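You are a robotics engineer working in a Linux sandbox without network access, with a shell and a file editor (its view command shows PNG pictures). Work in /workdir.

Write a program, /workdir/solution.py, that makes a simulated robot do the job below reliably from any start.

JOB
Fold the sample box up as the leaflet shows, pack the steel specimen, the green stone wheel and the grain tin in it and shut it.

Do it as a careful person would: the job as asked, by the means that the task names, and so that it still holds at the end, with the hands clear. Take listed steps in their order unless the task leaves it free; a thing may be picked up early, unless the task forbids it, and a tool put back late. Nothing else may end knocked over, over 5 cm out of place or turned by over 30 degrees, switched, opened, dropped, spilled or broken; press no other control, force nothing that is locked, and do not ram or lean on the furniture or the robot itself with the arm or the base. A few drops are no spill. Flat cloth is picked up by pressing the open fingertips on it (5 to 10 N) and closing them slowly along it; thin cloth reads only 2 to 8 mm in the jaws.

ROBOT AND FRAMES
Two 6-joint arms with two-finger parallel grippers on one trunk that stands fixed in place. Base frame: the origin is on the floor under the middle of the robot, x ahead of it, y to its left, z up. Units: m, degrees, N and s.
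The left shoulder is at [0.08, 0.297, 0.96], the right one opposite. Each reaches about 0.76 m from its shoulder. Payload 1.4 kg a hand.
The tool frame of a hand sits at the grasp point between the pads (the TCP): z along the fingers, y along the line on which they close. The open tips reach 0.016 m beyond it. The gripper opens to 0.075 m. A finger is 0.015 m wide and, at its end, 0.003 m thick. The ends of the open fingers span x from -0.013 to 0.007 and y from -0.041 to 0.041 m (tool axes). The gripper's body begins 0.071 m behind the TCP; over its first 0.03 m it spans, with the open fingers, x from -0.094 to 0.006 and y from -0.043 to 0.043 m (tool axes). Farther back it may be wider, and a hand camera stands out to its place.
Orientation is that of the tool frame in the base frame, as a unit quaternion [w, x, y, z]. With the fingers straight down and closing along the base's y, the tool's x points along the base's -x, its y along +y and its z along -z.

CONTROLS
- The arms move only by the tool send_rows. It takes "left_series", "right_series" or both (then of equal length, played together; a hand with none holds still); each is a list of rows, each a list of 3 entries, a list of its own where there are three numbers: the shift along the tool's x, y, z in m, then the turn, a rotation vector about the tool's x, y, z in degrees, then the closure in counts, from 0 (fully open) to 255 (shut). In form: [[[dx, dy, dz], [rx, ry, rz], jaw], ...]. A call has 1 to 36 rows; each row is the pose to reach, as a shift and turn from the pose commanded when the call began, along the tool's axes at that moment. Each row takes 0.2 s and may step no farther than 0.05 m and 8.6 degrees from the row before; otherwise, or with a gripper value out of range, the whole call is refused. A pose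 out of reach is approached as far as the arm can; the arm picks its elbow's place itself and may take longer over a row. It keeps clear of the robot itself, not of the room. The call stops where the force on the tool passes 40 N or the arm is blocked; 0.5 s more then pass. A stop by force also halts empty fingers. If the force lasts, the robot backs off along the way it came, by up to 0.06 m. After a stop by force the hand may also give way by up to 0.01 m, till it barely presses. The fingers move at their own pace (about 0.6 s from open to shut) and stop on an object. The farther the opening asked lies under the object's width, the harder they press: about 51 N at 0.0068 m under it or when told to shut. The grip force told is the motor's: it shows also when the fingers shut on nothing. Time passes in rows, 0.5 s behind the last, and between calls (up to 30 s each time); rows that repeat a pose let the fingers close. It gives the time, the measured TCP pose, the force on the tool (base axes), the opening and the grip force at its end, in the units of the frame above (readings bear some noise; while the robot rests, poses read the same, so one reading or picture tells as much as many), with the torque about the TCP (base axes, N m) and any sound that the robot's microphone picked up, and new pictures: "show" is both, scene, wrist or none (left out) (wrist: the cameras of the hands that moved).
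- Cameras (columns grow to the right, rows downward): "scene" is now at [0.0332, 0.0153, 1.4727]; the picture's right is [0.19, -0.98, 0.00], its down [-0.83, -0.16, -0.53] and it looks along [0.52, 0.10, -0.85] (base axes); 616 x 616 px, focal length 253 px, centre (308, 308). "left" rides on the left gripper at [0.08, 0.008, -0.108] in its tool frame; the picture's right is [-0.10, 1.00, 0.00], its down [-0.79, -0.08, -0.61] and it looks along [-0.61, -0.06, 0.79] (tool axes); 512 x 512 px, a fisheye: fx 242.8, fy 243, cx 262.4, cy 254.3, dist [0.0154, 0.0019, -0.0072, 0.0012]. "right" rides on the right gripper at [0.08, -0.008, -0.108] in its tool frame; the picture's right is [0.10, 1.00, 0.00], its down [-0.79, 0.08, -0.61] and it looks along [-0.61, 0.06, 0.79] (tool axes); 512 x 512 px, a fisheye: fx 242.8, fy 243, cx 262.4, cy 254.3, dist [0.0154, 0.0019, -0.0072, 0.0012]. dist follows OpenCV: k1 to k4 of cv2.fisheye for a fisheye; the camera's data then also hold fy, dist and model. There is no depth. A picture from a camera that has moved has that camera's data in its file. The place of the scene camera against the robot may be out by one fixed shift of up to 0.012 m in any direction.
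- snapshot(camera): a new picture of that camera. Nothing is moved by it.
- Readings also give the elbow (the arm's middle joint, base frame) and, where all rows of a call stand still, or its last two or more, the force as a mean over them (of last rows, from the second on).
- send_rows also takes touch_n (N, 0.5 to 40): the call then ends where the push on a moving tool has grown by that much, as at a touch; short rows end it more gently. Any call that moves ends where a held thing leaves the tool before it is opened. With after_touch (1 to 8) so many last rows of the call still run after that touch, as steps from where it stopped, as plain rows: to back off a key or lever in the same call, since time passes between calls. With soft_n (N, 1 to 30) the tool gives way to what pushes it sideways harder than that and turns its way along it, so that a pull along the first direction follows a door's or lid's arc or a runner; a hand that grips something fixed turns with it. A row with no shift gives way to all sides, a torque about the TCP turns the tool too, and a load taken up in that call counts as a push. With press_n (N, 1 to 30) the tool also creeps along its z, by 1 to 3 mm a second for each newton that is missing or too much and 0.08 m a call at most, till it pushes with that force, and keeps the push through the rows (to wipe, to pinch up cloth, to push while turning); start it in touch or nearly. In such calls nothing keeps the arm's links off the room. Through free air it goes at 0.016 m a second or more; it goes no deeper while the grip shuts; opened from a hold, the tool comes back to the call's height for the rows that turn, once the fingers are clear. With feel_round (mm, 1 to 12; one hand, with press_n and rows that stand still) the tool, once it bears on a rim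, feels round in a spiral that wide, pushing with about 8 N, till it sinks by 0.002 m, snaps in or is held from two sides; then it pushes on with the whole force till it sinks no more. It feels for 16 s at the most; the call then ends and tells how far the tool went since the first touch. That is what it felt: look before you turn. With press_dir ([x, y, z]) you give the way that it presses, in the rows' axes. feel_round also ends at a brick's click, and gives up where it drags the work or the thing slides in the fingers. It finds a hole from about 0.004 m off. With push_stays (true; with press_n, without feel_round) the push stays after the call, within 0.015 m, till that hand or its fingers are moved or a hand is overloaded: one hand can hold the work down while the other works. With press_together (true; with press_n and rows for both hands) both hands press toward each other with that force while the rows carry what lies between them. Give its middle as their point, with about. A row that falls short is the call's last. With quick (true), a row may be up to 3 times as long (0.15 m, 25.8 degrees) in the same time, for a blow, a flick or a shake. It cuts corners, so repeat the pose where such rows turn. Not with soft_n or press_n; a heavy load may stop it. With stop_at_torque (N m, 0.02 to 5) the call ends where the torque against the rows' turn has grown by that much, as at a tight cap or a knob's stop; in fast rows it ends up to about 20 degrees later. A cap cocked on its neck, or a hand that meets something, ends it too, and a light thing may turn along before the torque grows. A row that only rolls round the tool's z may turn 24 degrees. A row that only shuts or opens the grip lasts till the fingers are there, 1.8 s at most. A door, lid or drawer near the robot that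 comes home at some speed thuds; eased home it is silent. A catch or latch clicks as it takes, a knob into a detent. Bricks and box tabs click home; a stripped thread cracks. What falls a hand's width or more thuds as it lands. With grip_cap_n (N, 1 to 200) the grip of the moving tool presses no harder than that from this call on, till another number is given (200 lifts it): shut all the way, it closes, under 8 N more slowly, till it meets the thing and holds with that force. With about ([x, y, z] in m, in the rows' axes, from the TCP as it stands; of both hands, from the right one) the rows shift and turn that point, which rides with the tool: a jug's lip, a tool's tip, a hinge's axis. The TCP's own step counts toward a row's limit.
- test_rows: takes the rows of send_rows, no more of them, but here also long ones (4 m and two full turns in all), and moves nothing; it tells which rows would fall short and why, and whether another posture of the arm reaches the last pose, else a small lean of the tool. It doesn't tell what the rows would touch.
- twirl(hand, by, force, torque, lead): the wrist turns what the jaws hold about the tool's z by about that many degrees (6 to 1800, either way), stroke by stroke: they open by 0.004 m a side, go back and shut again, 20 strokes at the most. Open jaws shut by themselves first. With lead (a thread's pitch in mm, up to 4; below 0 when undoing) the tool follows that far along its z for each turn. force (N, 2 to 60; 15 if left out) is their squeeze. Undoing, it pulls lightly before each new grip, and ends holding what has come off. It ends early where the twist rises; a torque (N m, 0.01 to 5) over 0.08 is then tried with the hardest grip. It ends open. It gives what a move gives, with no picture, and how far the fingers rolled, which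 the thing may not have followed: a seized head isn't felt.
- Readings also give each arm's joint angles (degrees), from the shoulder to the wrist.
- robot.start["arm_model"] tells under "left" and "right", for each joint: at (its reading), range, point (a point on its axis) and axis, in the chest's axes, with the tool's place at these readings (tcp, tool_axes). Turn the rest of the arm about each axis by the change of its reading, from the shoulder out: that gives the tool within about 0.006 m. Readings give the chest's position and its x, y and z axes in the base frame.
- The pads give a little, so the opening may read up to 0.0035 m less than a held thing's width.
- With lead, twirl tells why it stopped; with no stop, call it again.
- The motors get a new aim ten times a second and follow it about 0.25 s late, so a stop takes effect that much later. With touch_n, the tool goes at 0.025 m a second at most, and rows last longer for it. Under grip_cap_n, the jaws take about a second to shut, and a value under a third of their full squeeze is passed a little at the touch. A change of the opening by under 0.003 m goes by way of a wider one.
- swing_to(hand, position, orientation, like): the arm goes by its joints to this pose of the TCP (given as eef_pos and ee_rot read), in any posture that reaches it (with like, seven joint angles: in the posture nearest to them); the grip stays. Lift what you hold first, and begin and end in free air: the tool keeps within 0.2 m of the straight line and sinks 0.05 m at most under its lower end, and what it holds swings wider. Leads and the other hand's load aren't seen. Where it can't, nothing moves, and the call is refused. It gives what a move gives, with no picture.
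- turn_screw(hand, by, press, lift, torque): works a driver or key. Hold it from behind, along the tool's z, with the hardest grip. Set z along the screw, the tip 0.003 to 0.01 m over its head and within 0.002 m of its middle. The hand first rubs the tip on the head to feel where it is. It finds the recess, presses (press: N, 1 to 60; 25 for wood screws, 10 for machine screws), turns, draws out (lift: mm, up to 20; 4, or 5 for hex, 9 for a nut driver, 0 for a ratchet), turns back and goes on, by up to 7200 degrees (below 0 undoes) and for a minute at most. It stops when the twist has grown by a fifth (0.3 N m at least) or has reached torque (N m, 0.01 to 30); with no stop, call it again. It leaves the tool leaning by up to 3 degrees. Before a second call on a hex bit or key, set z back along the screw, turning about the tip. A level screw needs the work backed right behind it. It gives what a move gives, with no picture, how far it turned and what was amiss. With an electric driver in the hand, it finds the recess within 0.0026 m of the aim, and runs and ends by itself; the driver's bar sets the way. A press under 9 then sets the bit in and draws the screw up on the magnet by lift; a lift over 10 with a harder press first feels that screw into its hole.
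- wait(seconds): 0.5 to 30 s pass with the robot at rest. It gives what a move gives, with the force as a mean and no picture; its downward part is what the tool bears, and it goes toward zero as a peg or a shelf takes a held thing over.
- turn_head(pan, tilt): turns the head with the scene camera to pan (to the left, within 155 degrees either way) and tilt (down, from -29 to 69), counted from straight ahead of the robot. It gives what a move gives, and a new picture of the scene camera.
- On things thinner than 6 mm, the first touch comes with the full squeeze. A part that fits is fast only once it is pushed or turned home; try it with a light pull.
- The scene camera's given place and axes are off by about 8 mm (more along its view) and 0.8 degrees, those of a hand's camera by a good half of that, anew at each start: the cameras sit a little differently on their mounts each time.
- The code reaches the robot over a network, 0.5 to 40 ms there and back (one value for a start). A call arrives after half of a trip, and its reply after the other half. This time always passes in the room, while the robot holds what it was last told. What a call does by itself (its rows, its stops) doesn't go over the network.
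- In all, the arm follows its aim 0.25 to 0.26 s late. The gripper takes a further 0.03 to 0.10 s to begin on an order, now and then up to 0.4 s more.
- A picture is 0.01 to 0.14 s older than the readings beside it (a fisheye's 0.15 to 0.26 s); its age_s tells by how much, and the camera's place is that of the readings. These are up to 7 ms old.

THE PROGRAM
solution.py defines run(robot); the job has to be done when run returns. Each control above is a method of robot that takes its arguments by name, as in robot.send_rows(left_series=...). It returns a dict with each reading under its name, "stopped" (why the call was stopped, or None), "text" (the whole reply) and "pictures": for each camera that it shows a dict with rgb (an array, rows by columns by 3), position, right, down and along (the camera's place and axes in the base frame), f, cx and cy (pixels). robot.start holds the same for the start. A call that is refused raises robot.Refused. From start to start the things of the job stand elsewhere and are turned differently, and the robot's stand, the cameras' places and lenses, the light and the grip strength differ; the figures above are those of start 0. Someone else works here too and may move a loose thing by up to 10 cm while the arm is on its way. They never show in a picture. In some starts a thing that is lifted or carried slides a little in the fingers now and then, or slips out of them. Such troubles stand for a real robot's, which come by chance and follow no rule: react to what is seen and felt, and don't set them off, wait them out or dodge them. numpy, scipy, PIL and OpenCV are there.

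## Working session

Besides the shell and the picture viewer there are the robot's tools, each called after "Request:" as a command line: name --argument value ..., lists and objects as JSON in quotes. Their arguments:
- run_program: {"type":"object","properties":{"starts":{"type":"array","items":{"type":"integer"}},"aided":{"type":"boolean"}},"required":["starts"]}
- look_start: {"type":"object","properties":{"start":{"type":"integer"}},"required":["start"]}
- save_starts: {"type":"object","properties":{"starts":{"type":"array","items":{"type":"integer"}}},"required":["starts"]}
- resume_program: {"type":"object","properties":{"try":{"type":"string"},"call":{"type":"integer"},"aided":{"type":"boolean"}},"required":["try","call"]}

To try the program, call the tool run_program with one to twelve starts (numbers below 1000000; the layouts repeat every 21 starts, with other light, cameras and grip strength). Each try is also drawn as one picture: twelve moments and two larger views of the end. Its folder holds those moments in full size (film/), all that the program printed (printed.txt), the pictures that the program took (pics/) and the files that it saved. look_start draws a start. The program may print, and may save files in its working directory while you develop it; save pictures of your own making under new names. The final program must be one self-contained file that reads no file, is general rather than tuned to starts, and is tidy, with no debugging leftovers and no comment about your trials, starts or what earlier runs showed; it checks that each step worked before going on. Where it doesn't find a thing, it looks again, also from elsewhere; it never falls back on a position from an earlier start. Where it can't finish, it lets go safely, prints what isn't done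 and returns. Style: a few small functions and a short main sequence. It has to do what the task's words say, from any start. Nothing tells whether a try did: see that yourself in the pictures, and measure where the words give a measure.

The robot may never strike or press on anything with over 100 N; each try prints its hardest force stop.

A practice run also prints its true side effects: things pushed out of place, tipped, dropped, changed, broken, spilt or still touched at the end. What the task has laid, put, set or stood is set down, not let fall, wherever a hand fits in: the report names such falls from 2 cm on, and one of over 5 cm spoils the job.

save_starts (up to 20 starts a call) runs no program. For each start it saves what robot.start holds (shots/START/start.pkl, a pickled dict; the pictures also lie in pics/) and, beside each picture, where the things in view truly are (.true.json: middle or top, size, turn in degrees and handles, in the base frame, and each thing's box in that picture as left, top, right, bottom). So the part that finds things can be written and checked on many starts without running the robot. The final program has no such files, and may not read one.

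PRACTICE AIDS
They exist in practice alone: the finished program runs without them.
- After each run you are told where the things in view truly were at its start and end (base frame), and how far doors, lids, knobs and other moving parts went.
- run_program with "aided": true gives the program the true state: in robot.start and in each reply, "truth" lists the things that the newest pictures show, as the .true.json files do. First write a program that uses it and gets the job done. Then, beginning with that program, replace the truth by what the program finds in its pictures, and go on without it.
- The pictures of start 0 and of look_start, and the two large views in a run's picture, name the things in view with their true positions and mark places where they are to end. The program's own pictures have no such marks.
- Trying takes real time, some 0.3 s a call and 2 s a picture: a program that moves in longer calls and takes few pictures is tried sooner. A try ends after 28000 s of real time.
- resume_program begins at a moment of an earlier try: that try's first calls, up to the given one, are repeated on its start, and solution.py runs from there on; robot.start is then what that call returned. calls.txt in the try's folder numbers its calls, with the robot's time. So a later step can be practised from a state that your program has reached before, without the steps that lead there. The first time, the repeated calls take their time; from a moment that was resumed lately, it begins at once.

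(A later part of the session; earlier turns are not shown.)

```bash
cd /workdir/w; cat src/a_geo.py src/b_rig.py
```

```text
"""Folds the sample box as the leaflet shows, packs the three goods and shuts it.

All planning is done for a blank whose lid points to the robot's left; if it points
to the right, Rig mirrors the whole world. Poses are 4x4 matrices (or arrays of them).
Box frame: origin on the table under the middle of the base, y toward the lid.
"""
import itertools
import re

import cv2
import numpy as np
from numpy.linalg import inv, norm
from scipy.linalg import block_diag
from scipy.ndimage import median_filter
from scipy.optimize import least_squares
from scipy.spatial import ConvexHull, cKDTree
from scipy.spatial.transform import Rotation

TABLE = 0.74
CARD = 0.003
TIP = 0.016                       # the fingertips lie this far beyond the TCP
SPAN = 0.075                      # widest opening of the jaws
FRONT, BACK = "right", "left"     # the hands at the blank's front end and at its lid end
OTHER = {FRONT: BACK, BACK: FRONT}
X, Y, Z = np.eye(3)


class Trouble(Exception):
    """A step did not work out."""


# ---------------------------------------------------------------- poses

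def shift(x=0.0, y=0.0, z=0.0):
    p = np.stack(np.broadcast_arrays(x, y, z), -1)
    T = np.zeros(p.shape[:-1] + (4, 4)) + np.eye(4)
    T[..., :3, 3] = p
    return T


def spin(axis, degrees):
    a = np.radians(degrees)
    T = np.zeros(np.shape(a) + (4, 4)) + np.eye(4)
    i, j = ("xyz".index(axis) + 1) % 3, ("xyz".index(axis) + 2) % 3
    T[..., i, i] = T[..., j, j] = np.cos(a)
    T[..., j, i], T[..., i, j] = np.sin(a), -np.sin(a)
    return T


def twist(move, turn):
    T = shift(*np.moveaxis(move, -1, 0))
    T[..., :3, :3] = Rotation.from_rotvec(np.array(turn)).as_matrix()
    return T


def turn_of(T):
    return Rotation.from_matrix(T[:3, :3]).as_rotvec()


def apply(T, points):
    return np.asarray(points) @ np.swapaxes(T[..., :3, :3], -1, -2) + T[..., None, :3, 3]


def place(T, point=(0, 0, 0)):
    return T[..., :3, :3] @ np.asarray(point, float) + T[..., :3, 3]


def between(A, B, s):
    T = A @ twist((0, 0, 0), turn_of(inv(A) @ B) * s)
    T[:3, 3] = place(A) * (1 - s) + place(B) * s
    return T


def on_table(x, y, yaw):
    return shift(x, y, TABLE) @ spin("z", yaw)


def yaw_of(T):
    return np.degrees(np.arctan2(-T[..., 0, 1], T[..., 1, 1]))


def planar(T):
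    return shift(T[0, 3], T[1, 3]) @ spin("z", yaw_of(T))


def finger(x, y, z, lean=0.0, toward=90.0, camera=180.0):
    """Tool with its tips at a point, leaning so that they point toward one heading,
    and with its camera toward another."""
    tilt = spin("z", toward) @ spin("y", -np.asarray(lean, float)) @ spin("z", np.subtract(camera, toward))
    return shift(x, y, z) @ tilt @ spin("x", 180) @ shift(z=-TIP)


def pinch(u, v, slant, side):
    """Tool that pinches a panel from its free edge, in the panel's frame: tips at (u, v)."""
    T = np.eye(4)
    T[:3, :3] = np.c_[side * X, side * Z, -Y]
    return shift(u, v) @ spin("z", slant) @ T @ shift(z=-TIP)


# ---------------------------------------------------------------- the blank

def mirrored(half):
    return half + [(-u, v) for u, v in half[::-1]]


def handed(outline, sign):
    return [(sign * u, v) for u, v in outline[::sign]]


def ear(length):
    return [(22, 0), (22, length - 21), (12, length), (-22, length), (-22, 0)]


WING = [(60, 0), (55, 10), (45, 20.5), (33, 29), (17, 37), (-45, 37), (-60, 0)]

# name: parent, middle of the hinge (mm), heading away from it, outline about the hinge (mm)
SHEET = {
    "base": (None, (0, 0), 90, mirrored([(81.5, -71.5), (81.5, 71.5)])),
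    "front wall": ("base", (0, -71.5), -90, mirrored([(82, 0), (82, 48.2)])),
    "wall top": ("front wall", (0, -119.7), -90, mirrored([(78.5, 0), (78, 6.7)])),
    "inner wall": ("wall top", (0, -126.4), -90, mirrored([(78, 0), (75.5, 44.6)])),
    "back wall": ("base", (0, 71.5), 90, mirrored([(82, 0), (82, 48)])),
    "lid": ("back wall", (0, 119.5), 90, mirrored([(77, 0), (77, 132.9)])),
    "flap": ("lid", (0, 252.4), 90, mirrored([(69, 0), (56, 40)])),
}
for side, s in (("far", 1), ("near", -1)):
    SHEET[side + " side"] = ("base", (s * 81.5, 0), 90 - s * 90, mirrored([(68, 0), (68, 48)]))
    SHEET[side + " front ear"] = (side + " side", (s * 106, -68), -90, handed(ear(57.3), -s))
    SHEET[side + " back ear"] = (side + " side", (s * 106, 68), 90, handed(ear(55.3), s))
    SHEET[side + " wing"] = ("lid", (s * 77, 186), 90 - s * 90, handed(WING, s))
    SHEET[side + " tab"] = ("inner wall", (s * 45, -171), -90, mirrored([(17.5, 0), (16, 2.7)]))


PANELS = list(SHEET)
FLAT = {name: shift(x / 1000, y / 1000, CARD / 2) @ spin("z", heading - 90)
        for name, (_, (x, y), heading, _) in SHEET.items()}
HINGE = {name: inv(FLAT[parent]) @ FLAT[name] for name, (parent, *_) in SHEET.items() if parent}
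CREASES = [name for name in HINGE if "tab" not in name]


def panel(name, folds):
    """Frame of a panel in the box frame: x along its hinge, y outward, z off its inner face."""
    if name == "base":
        return FLAT[name]
    return panel(SHEET[name][0], folds) @ HINGE[name] @ spin("x", folds.get(name, 0))


def all_panels(folds):
    return np.stack(np.broadcast_arrays(*(panel(name, folds) for name in PANELS)), -3)


def corners(folds):
    return np.vstack([apply(panel(name, folds), [(u / 1000, v / 1000, 0) for u, v in SHEET[name][3]])
                      for name in SHEET])


# ---------------------------------------------------------------- the arms

SHOULDER = {"left": np.array([0.06, 0.3, 0.96]), "right": np.array([0.06, -0.3, 0.96])}
UPPER, LOWER, WRIST, ELBOW_SET = 0.264, 0.2522, 0.074, 13.76
LIMITS = np.array([145, 115, 85, 87.3, 87.3, 117.3])
STIFFNESS = np.radians([80, 80, 80, 10, 10, 10])      # N m per degree
LINKS = (((0, 0, 0), "z"), ((0.02, 0, 0), "y"), ((0, 0, 0.264), "y"),
         ((0.245, 0, 0.06), "y"), ((WRIST, 0, 0), "z"), ((0, 0, 0), "x"))
FLANGE = shift(0.1663, 0, -0.044) @ spin("y", 90)


def joints(hand, T):
    """Joint angles for tool poses, and how much of the arm's length is left over."""
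    w = place(T @ inv(FLANGE)) - SHOULDER[hand]
    swing = np.degrees(np.arctan2(w[..., 1], w[..., 0]))
    R = spin("z", -swing) @ T
    pitch = np.arctan2(-R[..., 2, 2], R[..., 0, 2])
    yaw = np.degrees(np.arcsin(np.clip(R[..., 1, 2], -1, 1)))
    R = spin("z", -yaw) @ spin("y", -np.degrees(pitch)) @ R
    roll = np.degrees(np.arctan2(R[..., 2, 1], R[..., 1, 1]))
    out = np.hypot(w[..., 0], w[..., 1]) - WRIST * np.cos(pitch) - 0.02
    up = w[..., 2] + WRIST * np.sin(pitch)
    bend = np.arccos(np.clip((out ** 2 + up ** 2 - UPPER ** 2 - LOWER ** 2) / (2 * UPPER * LOWER), -1, 1))
    lift = np.degrees(np.arctan2(out, up) - np.arctan2(LOWER * np.sin(bend), UPPER + LOWER * np.cos(bend)))
    elbow = np.degrees(bend) + ELBOW_SET - 90
    q = np.stack([swing, lift, elbow, np.degrees(pitch) - lift - elbow, yaw, roll], -1)
    return q, UPPER + LOWER - np.hypot(out, up)


def links(hand, q):
    """Frames of the six joints and of the tool."""
    frames = [shift(*SHOULDER[hand])]
    for i, (offset, axis) in enumerate(LINKS):
        frames.append(frames[-1] @ shift(*offset) @ spin(axis, q[..., i]))
    return frames[1:] + [frames[-1] @ FLANGE]


def bent(hand, T, errors):
    """Where a tool pose gets to when the joints are off by some degrees."""
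    return links(hand, joints(hand, T)[0] + errors)[-1]


def within_limits(hand, T):
    """Tool poses, turned about the fingertips as far as the ends of the wrist's joints demand."""
    if (abs(joints(hand, T)[0]) <= LIMITS).all():
        return T
    tips = place(T, (0, 0, TIP))
    for _ in range(4):
        reached = links(hand, np.clip(joints(hand, T)[0], -LIMITS, LIMITS))[-1]
        T = shift(*0.6 * (tips - place(reached, (0, 0, TIP))).T) @ reached
    return reached


def pushing(hand, T, force, tip=(0, 0, TIP)):
    """The command under which the soft arm stands at T and pushes with a force."""
    torque = [(np.cross(place(T, tip) - place(F), force) * F[..., :3, "xyz".index(axis)]).sum(-1)
              for F, (_, axis) in zip(links(hand, joints(hand, T)[0]), LINKS)]
    return bent(hand, T, np.stack(torque, -1) / STIFFNESS)


def balls(hand, T, opening=0.01):
    """Centres and radii of balls that cover the hand and the forearm."""
    body = [(-0.044, 0, z, 0.033) for z in (-0.185, -0.155, -0.125)]
    body += [(x, y, -0.086, 0.021) for x in (-0.078, -0.044, -0.01) for y in (-0.028, 0, 0.028)]
    body += [(0.039, 0, -0.137, 0.009), (0.066, 0, -0.126, 0.009), (0.088, 0, -0.118, 0.022)]
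    body += [(x, s * (opening / 2 + y), z, r) for s in (-1, 1) for x, y, z, r in
             ((-0.01, 0.007, -0.03, 0.013), (-0.008, 0.01, -0.058, 0.016), (-0.045, 0.006, -0.05, 0.014),
              (-0.032, 0.004, -0.024, 0.009), (-0.066, 0.007, -0.06, 0.012))]
    body = np.array(body)
    frames = links(hand, joints(hand, T)[0])
    forearm = apply(frames[2], np.linspace((0, 0, 0), LINKS[3][0], 4))
    motor = apply(frames[3], [(WRIST, 0, 0.045), (WRIST, 0, 0.075)])
    return (np.concatenate([apply(T, body[:, :3]), forearm, motor], -2),
            np.r_[body[:, 3], 0.055, 0.045, 0.045, 0.05, 0.036, 0.036])


def to_body(points):
    return np.hypot(np.maximum(points[..., 0] - 0.155, 0), np.maximum(points[..., 2] - 0.895, 0))


def slack(hand, T, room, opening=0.01, other=None, solid=True):
    """How far tool poses are from the joint limits, the robot's body, the room and the other
    hand's poses, in degrees or millimetres, whichever is least."""
    q, spare = joints(hand, T)
    centres, radii = balls(hand, T, opening)
    gaps = [to_body(centres) - radii]
    if solid:
        gaps += [centres[..., 2] - radii - TABLE + 0.015, room.to_things(centres) - radii + 0.01]
    if other is not None:
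        theirs, their_radii = balls(OTHER[hand], other)
        squares = ((centres ** 2).sum(-1)[..., None] + (theirs ** 2).sum(-1)[..., None, :]
                   - 2 * centres @ np.swapaxes(theirs, -1, -2))
        gaps.append((np.sqrt(np.maximum(squares, 0)) - their_radii).min(-1) - radii - 0.008)
    limits = [88 - abs(q[..., 3]), 88 - abs(q[..., 4]), 118 - abs(q[..., 5]), 82 - q[..., 2], spare * 1000]
    return np.min(np.broadcast_arrays(*limits, *(g.min(-1) * 1000 for g in gaps)), 0)


# ---------------------------------------------------------------- the robot

class Rig:
    """Moves the hands through poses, in the real world or in its mirror image."""

    def __init__(self, robot):
        self.robot, self.reply = robot, robot.start
        self.glass, self.real = np.eye(4), {FRONT: FRONT, BACK: BACK}
        self.errors = {hand: np.zeros(6) for hand in OTHER}     # true joint angles less their readings
        self.sent = {hand: self.reading(hand) for hand in OTHER}
        self.jaw = {hand: SPAN for hand in OTHER}
        self.clicks = 0

    def mirror(self):
        glass = np.diag([1.0, -1, 1, 1])
        self.glass, self.real = glass @ self.glass, {hand: self.real[OTHER[hand]] for hand in OTHER}
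        self.sent = {hand: glass @ self.sent[OTHER[hand]] @ glass for hand in OTHER}
        self.jaw = {hand: self.jaw[OTHER[hand]] for hand in OTHER}

    def read(self, hand, what):
        return self.reply[f"{self.real[hand]}_{what}"]

    def reading(self, hand):
        w, x, y, z = self.read(hand, "ee_rot")
        T = twist(self.read(hand, "eef_pos"), Rotation.from_quat([x, y, z, w]).as_rotvec())
        return self.glass @ T @ self.glass

    def pose(self, hand):
        return bent(hand, self.reading(hand), self.errors[hand])

    def aim(self, hand):
        return bent(hand, self.sent[hand], self.errors[hand])

    def force(self, hand):
        return self.glass[:3, :3] @ self.read(hand, "ft_force")

    def move(self, paths, jaws=None, step=0.03, turn=7.0, rest=0, **options):
        """Takes the hands through their lists of poses, in step with each other. A hand's entry
        in jaws is one opening for the whole way, or one for each pose."""
        rows = {hand: list(zip(bent(hand, np.array(poses), -self.errors[hand]),
                               np.broadcast_to((jaws or {}).get(hand, self.jaw[hand]), len(poses))))
                for hand, poses in paths.items()}
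        rows = {hand: found + found[-1:] * rest for hand, found in rows.items()}
        if any(self.jaw[hand] == 0 < found[0][1] for hand, found in rows.items()):
            rows = {hand: [(self.sent[hand], found[0][1])] + found for hand, found in rows.items()}
        while any(rows.values()):
            rows = self.subdivide(rows, step, turn)
            rows = self.subdivide({hand: list(zip(within_limits(hand, np.array([T for T, _ in found])), (jaw for _, jaw in found)))
                                   for hand, found in rows.items()}, 0.049, 8.5)
            done = self.send({hand: found[:36] for hand, found in rows.items()}, options)
            rows = {hand: found[done:] for hand, found in rows.items()}

    def subdivide(self, goals, step, turn):
        rows = {hand: [(self.sent[hand], None)] for hand in goals}
        for goal in zip(*goals.values()):
            legs = [(rows[hand][-1][0], B, jaw) for hand, (B, jaw) in zip(goals, goal)]
            count = int(max(max(norm(place(A) - place(B)) / step, np.degrees(norm(turn_of(inv(A) @ B))) / turn)
                            for A, B, _ in legs) - 1e-6) + 1
            for hand, (A, B, jaw) in zip(goals, legs):
                rows[hand] += [(between(A, B, (i + 1) / count), jaw) for i in range(count)]
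        return {hand: found[1:] for hand, found in rows.items()}

    def send(self, rows, options):
        """Plays rows, and tells how many of them are done. Card that slides out of the jaws only interrupts."""
        series = {}
        for hand, found in rows.items():
            steps = [(self.glass @ inv(self.sent[hand]) @ T @ self.glass, jaw) for T, jaw in found]
            series[self.real[hand] + "_series"] = [
                [place(D).tolist(), np.degrees(turn_of(D)).tolist(), int(round(255 * (1 - jaw / SPAN)))]
                for D, jaw in steps]
        self.reply = self.robot.send_rows(**series, **options)
        self.clicks += str(self.reply.get("heard")).count("click")
        fault = self.reply["stopped"] or next((v for k, v in self.reply.items() if "out of reach" in k), None)
        for hand, found in rows.items():
            self.sent[hand], self.jaw[hand] = self.reading(hand) if fault else found[-1][0], found[-1][1]
        if not fault:
            return len(found)
        log('   ', fault[:90], [l[:150] for l in self.reply['text'].splitlines() if 'out of reach' in l])
        open('stop.txt','a').write(self.reply['text']+'\n')
        if "left the tool" not in fault:
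            raise Trouble(fault)
        return int(re.search(r"row (\d+)", fault)[1]) - 1

    def go(self, hand, *poses, jaw=None, **pace):
        self.move({hand: poses}, None if jaw is None else {hand: jaw}, **pace)

    def arch(self, hand, goal, count=6):
        """Poses on the way to a goal by way of the joints, nowhere lower than the straight line."""
        start, end = joints(hand, self.aim(hand))[0], joints(hand, goal)[0]
        s = np.linspace(0, 1, count + 1)[1:-1]
        way = links(hand, start + s[:, None] * (end - start))[-1]
        floor = self.aim(hand)[2, 3] * (1 - s) + goal[2, 3] * s
        way[:, 2, 3] = np.maximum(way[:, 2, 3], floor)
        return [*way, goal]

    def travel(self, goals, jaws=None, rest=0):
        self.move({hand: self.arch(hand, goal) for hand, goal in goals.items()}, jaws, step=0.045, turn=8.4, rest=rest)

    def wait(self, seconds):
        self.reply = self.robot.wait(seconds=seconds)

    def turn_head(self, pan, tilt):
        self.reply = self.robot.turn_head(pan=pan * self.glass[1, 1], tilt=tilt)

    def picture(self, camera):
        name = self.real.get(camera, camera)
        shot = dict(self.robot.snapshot(camera=name)["pictures"][name])
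        for key in ("position", "right", "down", "along"):
            shot[key] = self.glass[:3, :3] @ shot[key]
        return shot
```

```bash
cd /workdir/w; sed -n 1,360p src/d_job.py
```

```text
# ---------------------------------------------------------------- where to work

PARKED = {FRONT: finger(0.30, -0.40, 0.95, camera=180), BACK: finger(0.30, 0.40, 0.95, camera=180)}
ASIDE = {FRONT: finger(0.13, -0.60, 0.97, camera=105), BACK: finger(0.13, 0.60, 0.97, camera=255)}
ENOUGH = 22
WALL = -0.0682                       # middle of the finished front wall
LIFT = 0.07                          # the goods are looked at and carried at this height
SLOTS = {STEEL: (0, 0.038), WHEEL: (-0.033, -0.012), TIN: (0.033, -0.012)}
TRAY = {"front wall": 89.5, "wall top": 84, "inner wall": 96, "far side": 89, "near side": 89,
        "far front ear": 90, "near front ear": 90}
CORNER = (0.007, -SPAN / 2, TIP)     # of the front hand's trailing finger
# The back hand on the lid: angles of the back wall and the lid, how far out, and its lean
RISE = [(25, 5, 0.07, 68), (45, 6, 0.065, 66), (68, 6, 0.06, 62), (90, 6, 0.06, 56)]
FALL = [(91, 30, 0.1, 48), (90, 50, 0.105, 42), (88, 66, 0.105, 36)]
HOME = (90, 90, 0.115, 30)
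STEADY = finger(0, -0.061, 0.053, 58)
TUCK = [finger(0, y, z, 68) for y, z in ((-0.11, 0.09), (-0.05, 0.08), (-0.06, 0.055))]


def tipped(angle):
    """The tray tipped forward on the foot of its front wall."""
    return shift(y=-0.073) @ spin("x", angle) @ shift(y=0.073)


class Job(Tracker):
    def __init__(self, rig):
        super().__init__(rig)
        self.room = None
        self.handle = None        # pose of the front hand in the box frame while it holds the box
        self.weight = 7           # newtons with which it then presses down

    def survey(self):
        """A picture of the whole table, with the arms out of the way."""
        if self.room:
            for hand in OTHER:
                self.fly(hand, PARKED[hand])
        self.rig.travel(ASIDE, rest=1)
        return self.view("scene")

    def over_box(self, hand, T):
        """How many millimetres a hand, and a thing in it, keep from the box."""
        centres, radii = balls(hand, T, SPAN)
        gaps = cKDTree(apply(self.box, rim_points(self.folds))).query(np.concatenate([centres, place(T)[..., None, :]], -2))[0]
        return 1000 * (gaps - np.r_[radii, 0.028]).min(-1)

    def fly(self, hand, goal, jaw=None):
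        """Takes a hand to a goal, by a detour if the box or anything else is in the way."""
        rig = self.rig
        if np.allclose(rig.aim(hand), goal, atol=0.02) and jaw is None:
            return
        back, up = (g.ravel() for g in np.meshgrid((0, 0.04, 0.08), (0, 0.03, 0.06, 0.09, 0.12)))
        way = np.array([rig.aim(hand), *rig.arch(hand, goal, 9)])
        rise = np.minimum(up[:, None], np.maximum(TABLE + 0.22 - way[:, 2, 3], 0))
        ways = shift(-back[:, None] * np.sin(np.linspace(0, np.pi, len(way))), 0, rise) @ way
        ways = within_limits(hand, ways.reshape(-1, 4, 4)).reshape(ways.shape)
        centres, radii = balls(hand, ways, SPAN)
        gaps = np.minimum(1000 * np.minimum(self.room.to_things(centres), to_body(centres)) - 1000 * radii, 30).min(-1)
        free = np.minimum(gaps, self.over_box(hand, ways))
        best = np.argmax(np.minimum(free, 20).sum(-1) - 60 * (up + back))
        log("fly", hand, "up", up[best], "back", back[best], "free", free[best].min().round())
        rig.go(hand, *ways[best], goal, jaw=jaw, step=0.045, turn=8.4, rest=1)

    def size_up(self):
        """Finds the blank, the room and the goods, and learns the errors of the arms and the scene camera."""
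        self.rig.turn_head(0, 60)
        for _ in range(2):
            view = self.survey()
            self.box, found = find_box(view, self.folds, MIDDLE, (0.22, 0.36))
            log("blank", place(self.box), yaw_of(self.box), found)
            if abs(yaw_of(self.box)) < 90:
                break
            self.rig.mirror()
        self.room = Room(view)
        for hand in OTHER:
            self.calibrate(hand)
        view = self.survey()
        seen, _ = find_box(view, self.folds, place(self.box)[:2], (0.05, 0.05), yaw_of(self.box), 8)
        self.scene_error = shift(*(place(self.box) - place(seen))[:2])
        log("scene error", place(self.scene_error))
        view.pose = self.scene_error @ view.pose
        self.room = Room(view)
        for name in SIZES:
            pose, found = find_good(view, name, MIDDLE, (0.3, 0.65))
            self.said_good(name, pose, found)
            if found > 0.3:
                self.room.goods[name] = pose

    def lookouts(self, hand, count):
        """Unlike poses from which a hand's camera sees much of the flat blank."""
        rng, n = np.random.default_rng(0), 2500
        middle = place(self.box, (0, 0.06, 0))
        poses = finger(*rng.uniform((0.25, middle[1] - 0.3, 0.82, 0, 0, 0),
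                                    (0.5, middle[1] + 0.3, 0.9, 50, 360, 360), (n, 6)).T)
        rim = apply(inv(poses @ shift(0.08, 0, -0.108) @ spin("y", -25)), apply(self.box, corners({})))
        good = ((rim[..., 2] > 0.7 * norm(rim, axis=-1)) & (norm(rim, axis=-1) < 0.4)).mean(-1)
        good[slack(hand, poses, self.room, SPAN, PARKED[OTHER[hand]]) < 25] = 0
        poses = poses[np.argsort(-good)[:120]]
        q = joints(hand, poses)[0] * (1, 1, 1, 1, 1, 0.5)
        chosen = [0]
        while len(chosen) < count:
            chosen.append(np.argmax(norm(q[:, None] - q[chosen], axis=-1).min(1)))
        return poses[sorted(chosen, key=lambda i: q[i, 5])]

    def calibrate(self, hand):
        """Learns the errors of an arm's joints from views of the blank."""
        fits = 0
        for pose in self.lookouts(hand, 5):
            self.rig.travel({hand: pose}, {hand: SPAN}, rest=1)
            fits += self.look(hand, moved=True)
        self.rig.travel({hand: PARKED[hand]})
        if fits < 2:
            raise Trouble("the blank could not be measured")

    def station(self, poses, near=None, effort=0):
        """A pose for the box on the table from which the hands can take pairs of poses
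        (front hand, back hand; box frame), and not far from where it is."""
        near = self.box if near is None else near
        x, y, yaw = (g.ravel() for g in np.meshgrid(
            np.arange(0.26, 0.5, 0.015), np.arange(-0.28, 0.22, 0.03), np.arange(-35, 50, 7.0)))
        boxes = on_table(*(np.r_[g, now] for g, now in ((x, near[0, 3]), (y, near[1, 3]), (yaw, yaw_of(near)))))
        rim = apply(boxes, rim_points(self.folds)[::6])
        score = 1000 * np.min([self.room.to_things(rim).min(-1), self.room.left - rim[..., 1].max(-1) + 0.03,
                               2 * self.room.to_brink(apply(boxes, [(0, 0.04, 0), (0, -0.08, 0)])).min(-1) - 0.06], 0)
        for front, back, *rest in poses:
            solid = not rest or rest[0]
            live = score > 0
            A = None if front is None else boxes[live] @ front
            for hand, T, other in ((FRONT, A, None), (BACK, None if back is None else boxes[live] @ back, A)):
                if T is not None:
                    score[live] = np.minimum(score[live], slack(hand, T, self.room, other=other if solid else None,
                                                                solid=solid))
        cost = 40 * norm(place(boxes) - place(near), axis=-1) + 0.1 * abs(yaw_of(boxes) - yaw_of(near))
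        cost[:-1] += effort
        best = np.argmax(np.minimum(score, ENOUGH) - cost)
        log("station", place(boxes[best])[:2], yaw_of(boxes[best]).round(), "slack", score[best].round())
        if score[best] <= 0:
            raise Trouble("no room to work on the box")
        return boxes[best]

    # ------------------------------------------------------------ moving the goods

    def plan_transfer(self, name, pose, goals, costs):
        """The best hand and grip to take one of the goods from a pose to one of several others.
        Returns the hand, its pose at the thing, the grip, and the goal."""
        sources = pose @ spin("z", np.arange(0, 360, 180 if name == STEEL else 15))
        options, opening = [], SIZES[name][1] + 0.012
        for hand in OTHER:
            for lean, heading in itertools.product((-25, -12, 0, 12, 24), (0, 90) if name == STEEL else (0,)):
                grip = finger(0, 0, 0.004 + abs(lean) / 6000, lean, heading + 180, heading)
                opening = SIZES[name][heading == 0] + 0.01

                def scores(poses, opening):
                    tools = poses @ grip
                    tips = apply(tools, [(0, s * (opening / 2 + 0.004), TIP) for s in (-1, 1)])
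                    free = np.min([slack(hand, tools, self.room, opening), slack(hand, shift(z=LIFT) @ tools, self.room),
                                   self.off_box(tools, opening) * 1.5 + 10, self.over_box(hand, shift(z=0.06) @ tools) + 18,
                                   self.over_box(hand, tools) + 30, self.room.to_things(tips).min(-1) * 1000 + 4], 0)
                    return np.minimum(free, ENOUGH) - 0.02 * abs(joints(hand, tools)[0][:, 5])

                taking, leaving = scores(sources, SPAN), scores(goals, opening) - costs
                worth = min(taking.max(), leaving.max() + 5) + 0.3 * leaving.max() - 0.2 * abs(lean + 3) - heading / 30
                options.append((worth, taking.max(), hand, sources[taking.argmax()] @ grip, grip, goals[leaving.argmax()], lean, heading, leaving.max()))
        best = max(options, key=lambda option: option[0])
        log("transfer", name, best[2], "lean", best[6], best[7], "slack", best[1].round(), best[8].round(), "to", place(best[5]))
        return best[2:6]

    def pick_up(self, name, goals, costs):
        """Looks at one of the goods from above, again if it has moved, and grips it."""
        rig, pose = self.rig, self.room.goods.pop(name, None)
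        for attempt in range(8):
            if pose is None:
                pose, found = find_good(self.survey(), name, MIDDLE, (0.3, 0.65))
                self.said_good(name, pose, found)
            if pose is None:
                continue
            hand, tool, grip, goal = self.plan_transfer(name, pose, goals, costs)
            self.fly(OTHER[hand], PARKED[OTHER[hand]])
            self.fly(hand, shift(z=LIFT) @ tool, SPAN)
            seen, found = find_good(self.view(hand), name, place(pose)[:2], (0.12, 0.12))
            self.said_good(name, seen, found)
            pose, before = (seen if found > 0.45 else None), pose
            if pose is None or norm(place(pose) - place(before)) > 0.02:
                continue
            if name == STEEL:
                tool = pose @ spin("z", 180 * round(yaw_of(inv(pose) @ tool @ inv(grip)) / 180)) @ grip
            else:
                tool = shift(*(place(pose) - place(before))) @ tool
            rig.go(hand, shift(z=0.035) @ tool, shift(z=-0.002) @ tool, step=0.02, rest=1)
            rig.go(hand, shift(z=-0.002) @ tool, jaw=0, rest=3)
            self.note("grip", hand)
            rig.go(hand, shift(z=LIFT) @ tool, step=0.02)
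            self.note("lift", hand)
            if rig.read(hand, "width") > 0.012:
                return hand, grip, goal
            pose = before
        raise Trouble(f"the {name} could not be picked up")

    def set_down(self, hand, name, tool):
        """Lowers what the hand holds till it bears, and lets go. Tells whether it was still held."""
        rig = self.rig
        rig.go(hand, shift(z=LIFT) @ tool, shift(z=0.02) @ tool, step=0.02)
        rig.go(hand, pushing(hand, tool, -2 * Z), step=0.008, rest=1)
        self.note("set", hand)
        width = rig.read(hand, "width")
        rig.go(hand, rig.aim(hand), rig.aim(hand), tool, shift(z=LIFT) @ tool, jaw=min(width + 0.012, SPAN), step=0.02)
        return width > 0.012

    def clear_table(self, goal):
        """Puts aside the goods that lie where the blank will be slid about."""
        poses = [between(self.box, goal, s) for s in (0, 0.5, 1)]
        poses += [on_table(0.37, y, yaw) for y in (-0.08, 0.12) for yaw in (-12, 20)]
        swept = apply(np.array(poses), np.r_[corners({}), [(0, -0.23, 0)]]).reshape(-1, 3)
        sides = ConvexHull(swept[:, :2]).equations

        def clearance(points):
            return (points[..., :2] @ sides[:, :2].T + sides[:, 2]).max(-1)

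        for name, pose in list(self.room.goods.items()):
            spots = grid((*MIDDLE, TABLE), (0.24, 0.6, 0), (0.03, 0.03, 1)).reshape(-1, 3)
            spots = spots[(self.room.to_brink(spots) > 0.055) & (self.room.to_things(spots, name) > 0.065)
                          & (clearance(spots) > clearance(place(pose)) + 0.025)]
            log("clearance", name, clearance(place(pose)))
            if clearance(place(pose)) > 0.035 or not len(spots):
                continue
            costs = 25 * norm(spots - place(pose), axis=-1) + 300 * np.maximum(0.07 - clearance(spots), 0)
            spots, costs = spots[np.argsort(costs)[:25]], np.sort(costs)[:25] - costs.min()
            goals = shift(*spots.T)[:, None] @ spin("z", np.arange(0, 360, 45))
            for _ in range(4):
                hand, grip, spot = self.pick_up(name, goals.reshape(-1, 4, 4), costs.repeat(8))
                self.fly(hand, shift(z=LIFT) @ spot @ grip)
                if self.set_down(hand, name, spot @ grip):
                    self.room.goods[name] = spot
                    break

    def locate(self, hand, loose=None):
        """Finds the box that nobody holds, also if it has been moved. Tells whether it is still where it was."""
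        before = self.box
        self.loosen(0.004, 2)
        if not self.look(hand, loose, moved=True):
            box, found = find_box(self.survey(), self.folds, MIDDLE, (0.22, 0.4), yaw_of(self.box), 60)
            log("box again", place(box), found)
            self.lies_at(box, 0.01, 3)
            return False
        return norm(place(self.box) - place(before)) < 0.02

    def hover(self, hand, pose, loose=None, jaw=None):
        """Takes a hand to a pose over the box, following the box if that has been moved."""
        for _ in range(4):
            self.fly(hand, self.box @ pose, jaw)
            if self.locate(hand, loose):
                return
        raise Trouble("the box is not found")

    def pack(self, name):
        x, y = SLOTS[name]
        slots = shift(x, y, CARD) @ spin("z", np.arange(0, 360, 180 if name == STEEL else 15))
        for _ in range(4):
            hand, grip, slot = self.pick_up(name, self.box @ slots, 0)
            tool = inv(self.box) @ slot @ grip
            self.hover(hand, shift(z=LIFT) @ tool)
            if self.rig.read(hand, "width") > 0.012 and self.set_down(hand, name, self.box @ tool):
                return
        raise Trouble(f"the {name} is not in the box")

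    # ------------------------------------------------------------ holding the box

    def first_station(self, effort=0):
        edge = [shift(0, -0.0375) @ finger(0, -0.171 + 0.075, z, 12) for z in (0, 0.05)]
        edge += [finger(0, y, z, 52) @ shift(y=SPAN / 2) for y, z in ((-0.196, 0.025), (-0.183, 0.002), (-0.15, 0.004))]
        goods, self.room.goods = self.room.goods, {}
        goal = self.station([(T, finger(0, 0.05, CARD, 25, 300, 200)) for T in edge]
                            + [(finger(0, -0.15, -0.01, 64), None, False)], effort=effort)
        self.room.goods = goods
        return goal

    def drag(self, goal):
        """Both hands press on the flat blank and slide it toward a goal."""
        rig, spots = self.rig, {FRONT: (0, -0.1, CARD), BACK: (0, 0.12, CARD)}
        ends = {hand: [place(box, spot) for box in (self.box, goal)] for hand, spot in spots.items()}
        tools = {FRONT: self.hold_pose(FRONT, ends[FRONT], [np.array([finger(*p, 20, 270) for p in ends[BACK]])[:, None]])}
        tools[BACK] = self.hold_pose(BACK, ends[BACK], [tools[FRONT][:, None]])
        rig.travel({hand: shift(z=0.05) @ tools[hand][0] for hand in OTHER}, dict.fromkeys(OTHER, 0), rest=1)
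        before = self.box
        self.loosen(0.003, 1)
        if self.look(FRONT, moved=True) and norm(place(self.box) - place(before)) > 0.015:
            return
        paths = {}
        for hand, (start, end) in tools.items():
            way = place(end) - place(start)
            down, along = -6 * Z, 4.3 * way / (norm(way) + 0.002)
            paths[hand] = [start, pushing(hand, start, down), *(pushing(hand, T, down + along) for T in (start, between(start, end, 0.5), end)),
                           pushing(hand, end, down)]
        rig.move(paths, step=0.012, rest=1)
        for hand in OTHER: self.note("drag", hand)
        rig.move({hand: [end, shift(z=0.07) @ end] for hand, (_, end) in tools.items()}, step=0.02, rest=1)
        self.lies_at(between(before, goal, 0.75), 0.02, 5)
        self.look(FRONT, moved=True)
        self.look(BACK, moved=True)

    def set_out(self):
        """Clears the table and brings the blank to where its inner wall can be lifted."""
        self.clear_table(self.first_station())
        for attempt in range(6):
            goal = self.first_station(4 + attempt)
            if norm(place(goal) - place(self.box)) < 0.005 and abs(yaw_of(inv(goal) @ self.box)) < 1:
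                return
            self.drag(goal)

    def off_box(self, T, opening=0.0):
        """How many millimetres the wedge of a hand's fingers keeps from the box's raised edges."""
        rim = rim_points(self.folds)
        x, y, z = np.moveaxis(apply(inv(T) @ self.box, rim[rim[:, 2] > 0.012]), -1, 0)
        up = TIP - z
        faces = [x - 0.007, -up, (-x - 0.013 - 0.85 * up) / 1.31, (abs(y) - opening / 2 - 0.003 - 0.32 * up) / 1.05]
        gap = np.max(faces, 0).min(-1, initial=1) - CARD / 2
        return 1000 * gap

    def hold_pose(self, hand, points, busy):
        """Poses in which a hand's shut fingers press on points of the room, clear of the other hand's poses."""
        lean, toward, camera = (g.ravel() for g in np.meshgrid((0, 10, 20, 30, 38), range(0, 360, 30), range(0, 360, 30)))
        ways = np.array([finger(*point, lean, toward, camera) for point in points])
        score = np.min([slack(hand, shift(z=up) @ ways, self.room, other=T) for T in busy for up in (0, 0.06)]
                       + [self.off_box(ways) + 12, slack(hand, pushing(hand, ways, -14 * Z), None, solid=False) + 8], (0, 1))
        best = np.argmax(np.minimum(score, 35) - 0.1 * lean - 0.02 * abs(joints(hand, ways[0])[0][:, 5]))
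        log("hold", lean[best], toward[best], camera[best], "slack", score[best].round())
        return ways[:, best]

    def press(self, hand, T, force, tip=(0, 0, TIP)):
        """Command for a pose and a force that are given in the box frame."""
        return pushing(hand, self.box @ T, self.box[:3, :3] @ force, tip)

    def holding(self, box):
        """Command of the front hand that keeps the box down on the table at a pose."""
        return pushing(FRONT, box @ self.handle, -self.weight * Z)

    def carry(self, goal, back=None, end=None):
        """Slides the box to a goal, its front a little off the table."""
        way = [shift(z=0.01) @ between(self.box, goal, s) @ self.handle for s in np.linspace(0, 1, 4)]
        paths = {FRONT: [*way, self.holding(goal) if end is None else end]}
        if back is not None:
            paths[BACK] = self.rig.arch(BACK, back, 5)
        self.rig.move(paths, step=0.035, turn=8)
        self.follow()

    def follow(self):
        self.lies_at(self.rig.pose(FRONT) @ inv(self.handle))

    def look_held(self, loose):
        """Looks at the box that the front hand holds on the table, and learns how it is held."""
        found = self.look(BACK, loose)
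        if found:
            self.handle = planar(inv(self.box) @ self.rig.pose(FRONT) @ inv(self.handle)) @ self.handle
        return found

    def blade(self, y, z, lean, push=0.0, lift=0.0, cock=0.0):
        """The front hand's trailing finger at a point; cocked, one corner is both lowest and foremost."""
        T = shift(-0.005, y, z) @ spin("z", -15 * cock) @ spin("y", -8 * cock) @ finger(0, 0, 0, lean)
        return self.press(FRONT, T @ shift(-CORNER[0], -CORNER[1]), (0, push, lift), CORNER)
```

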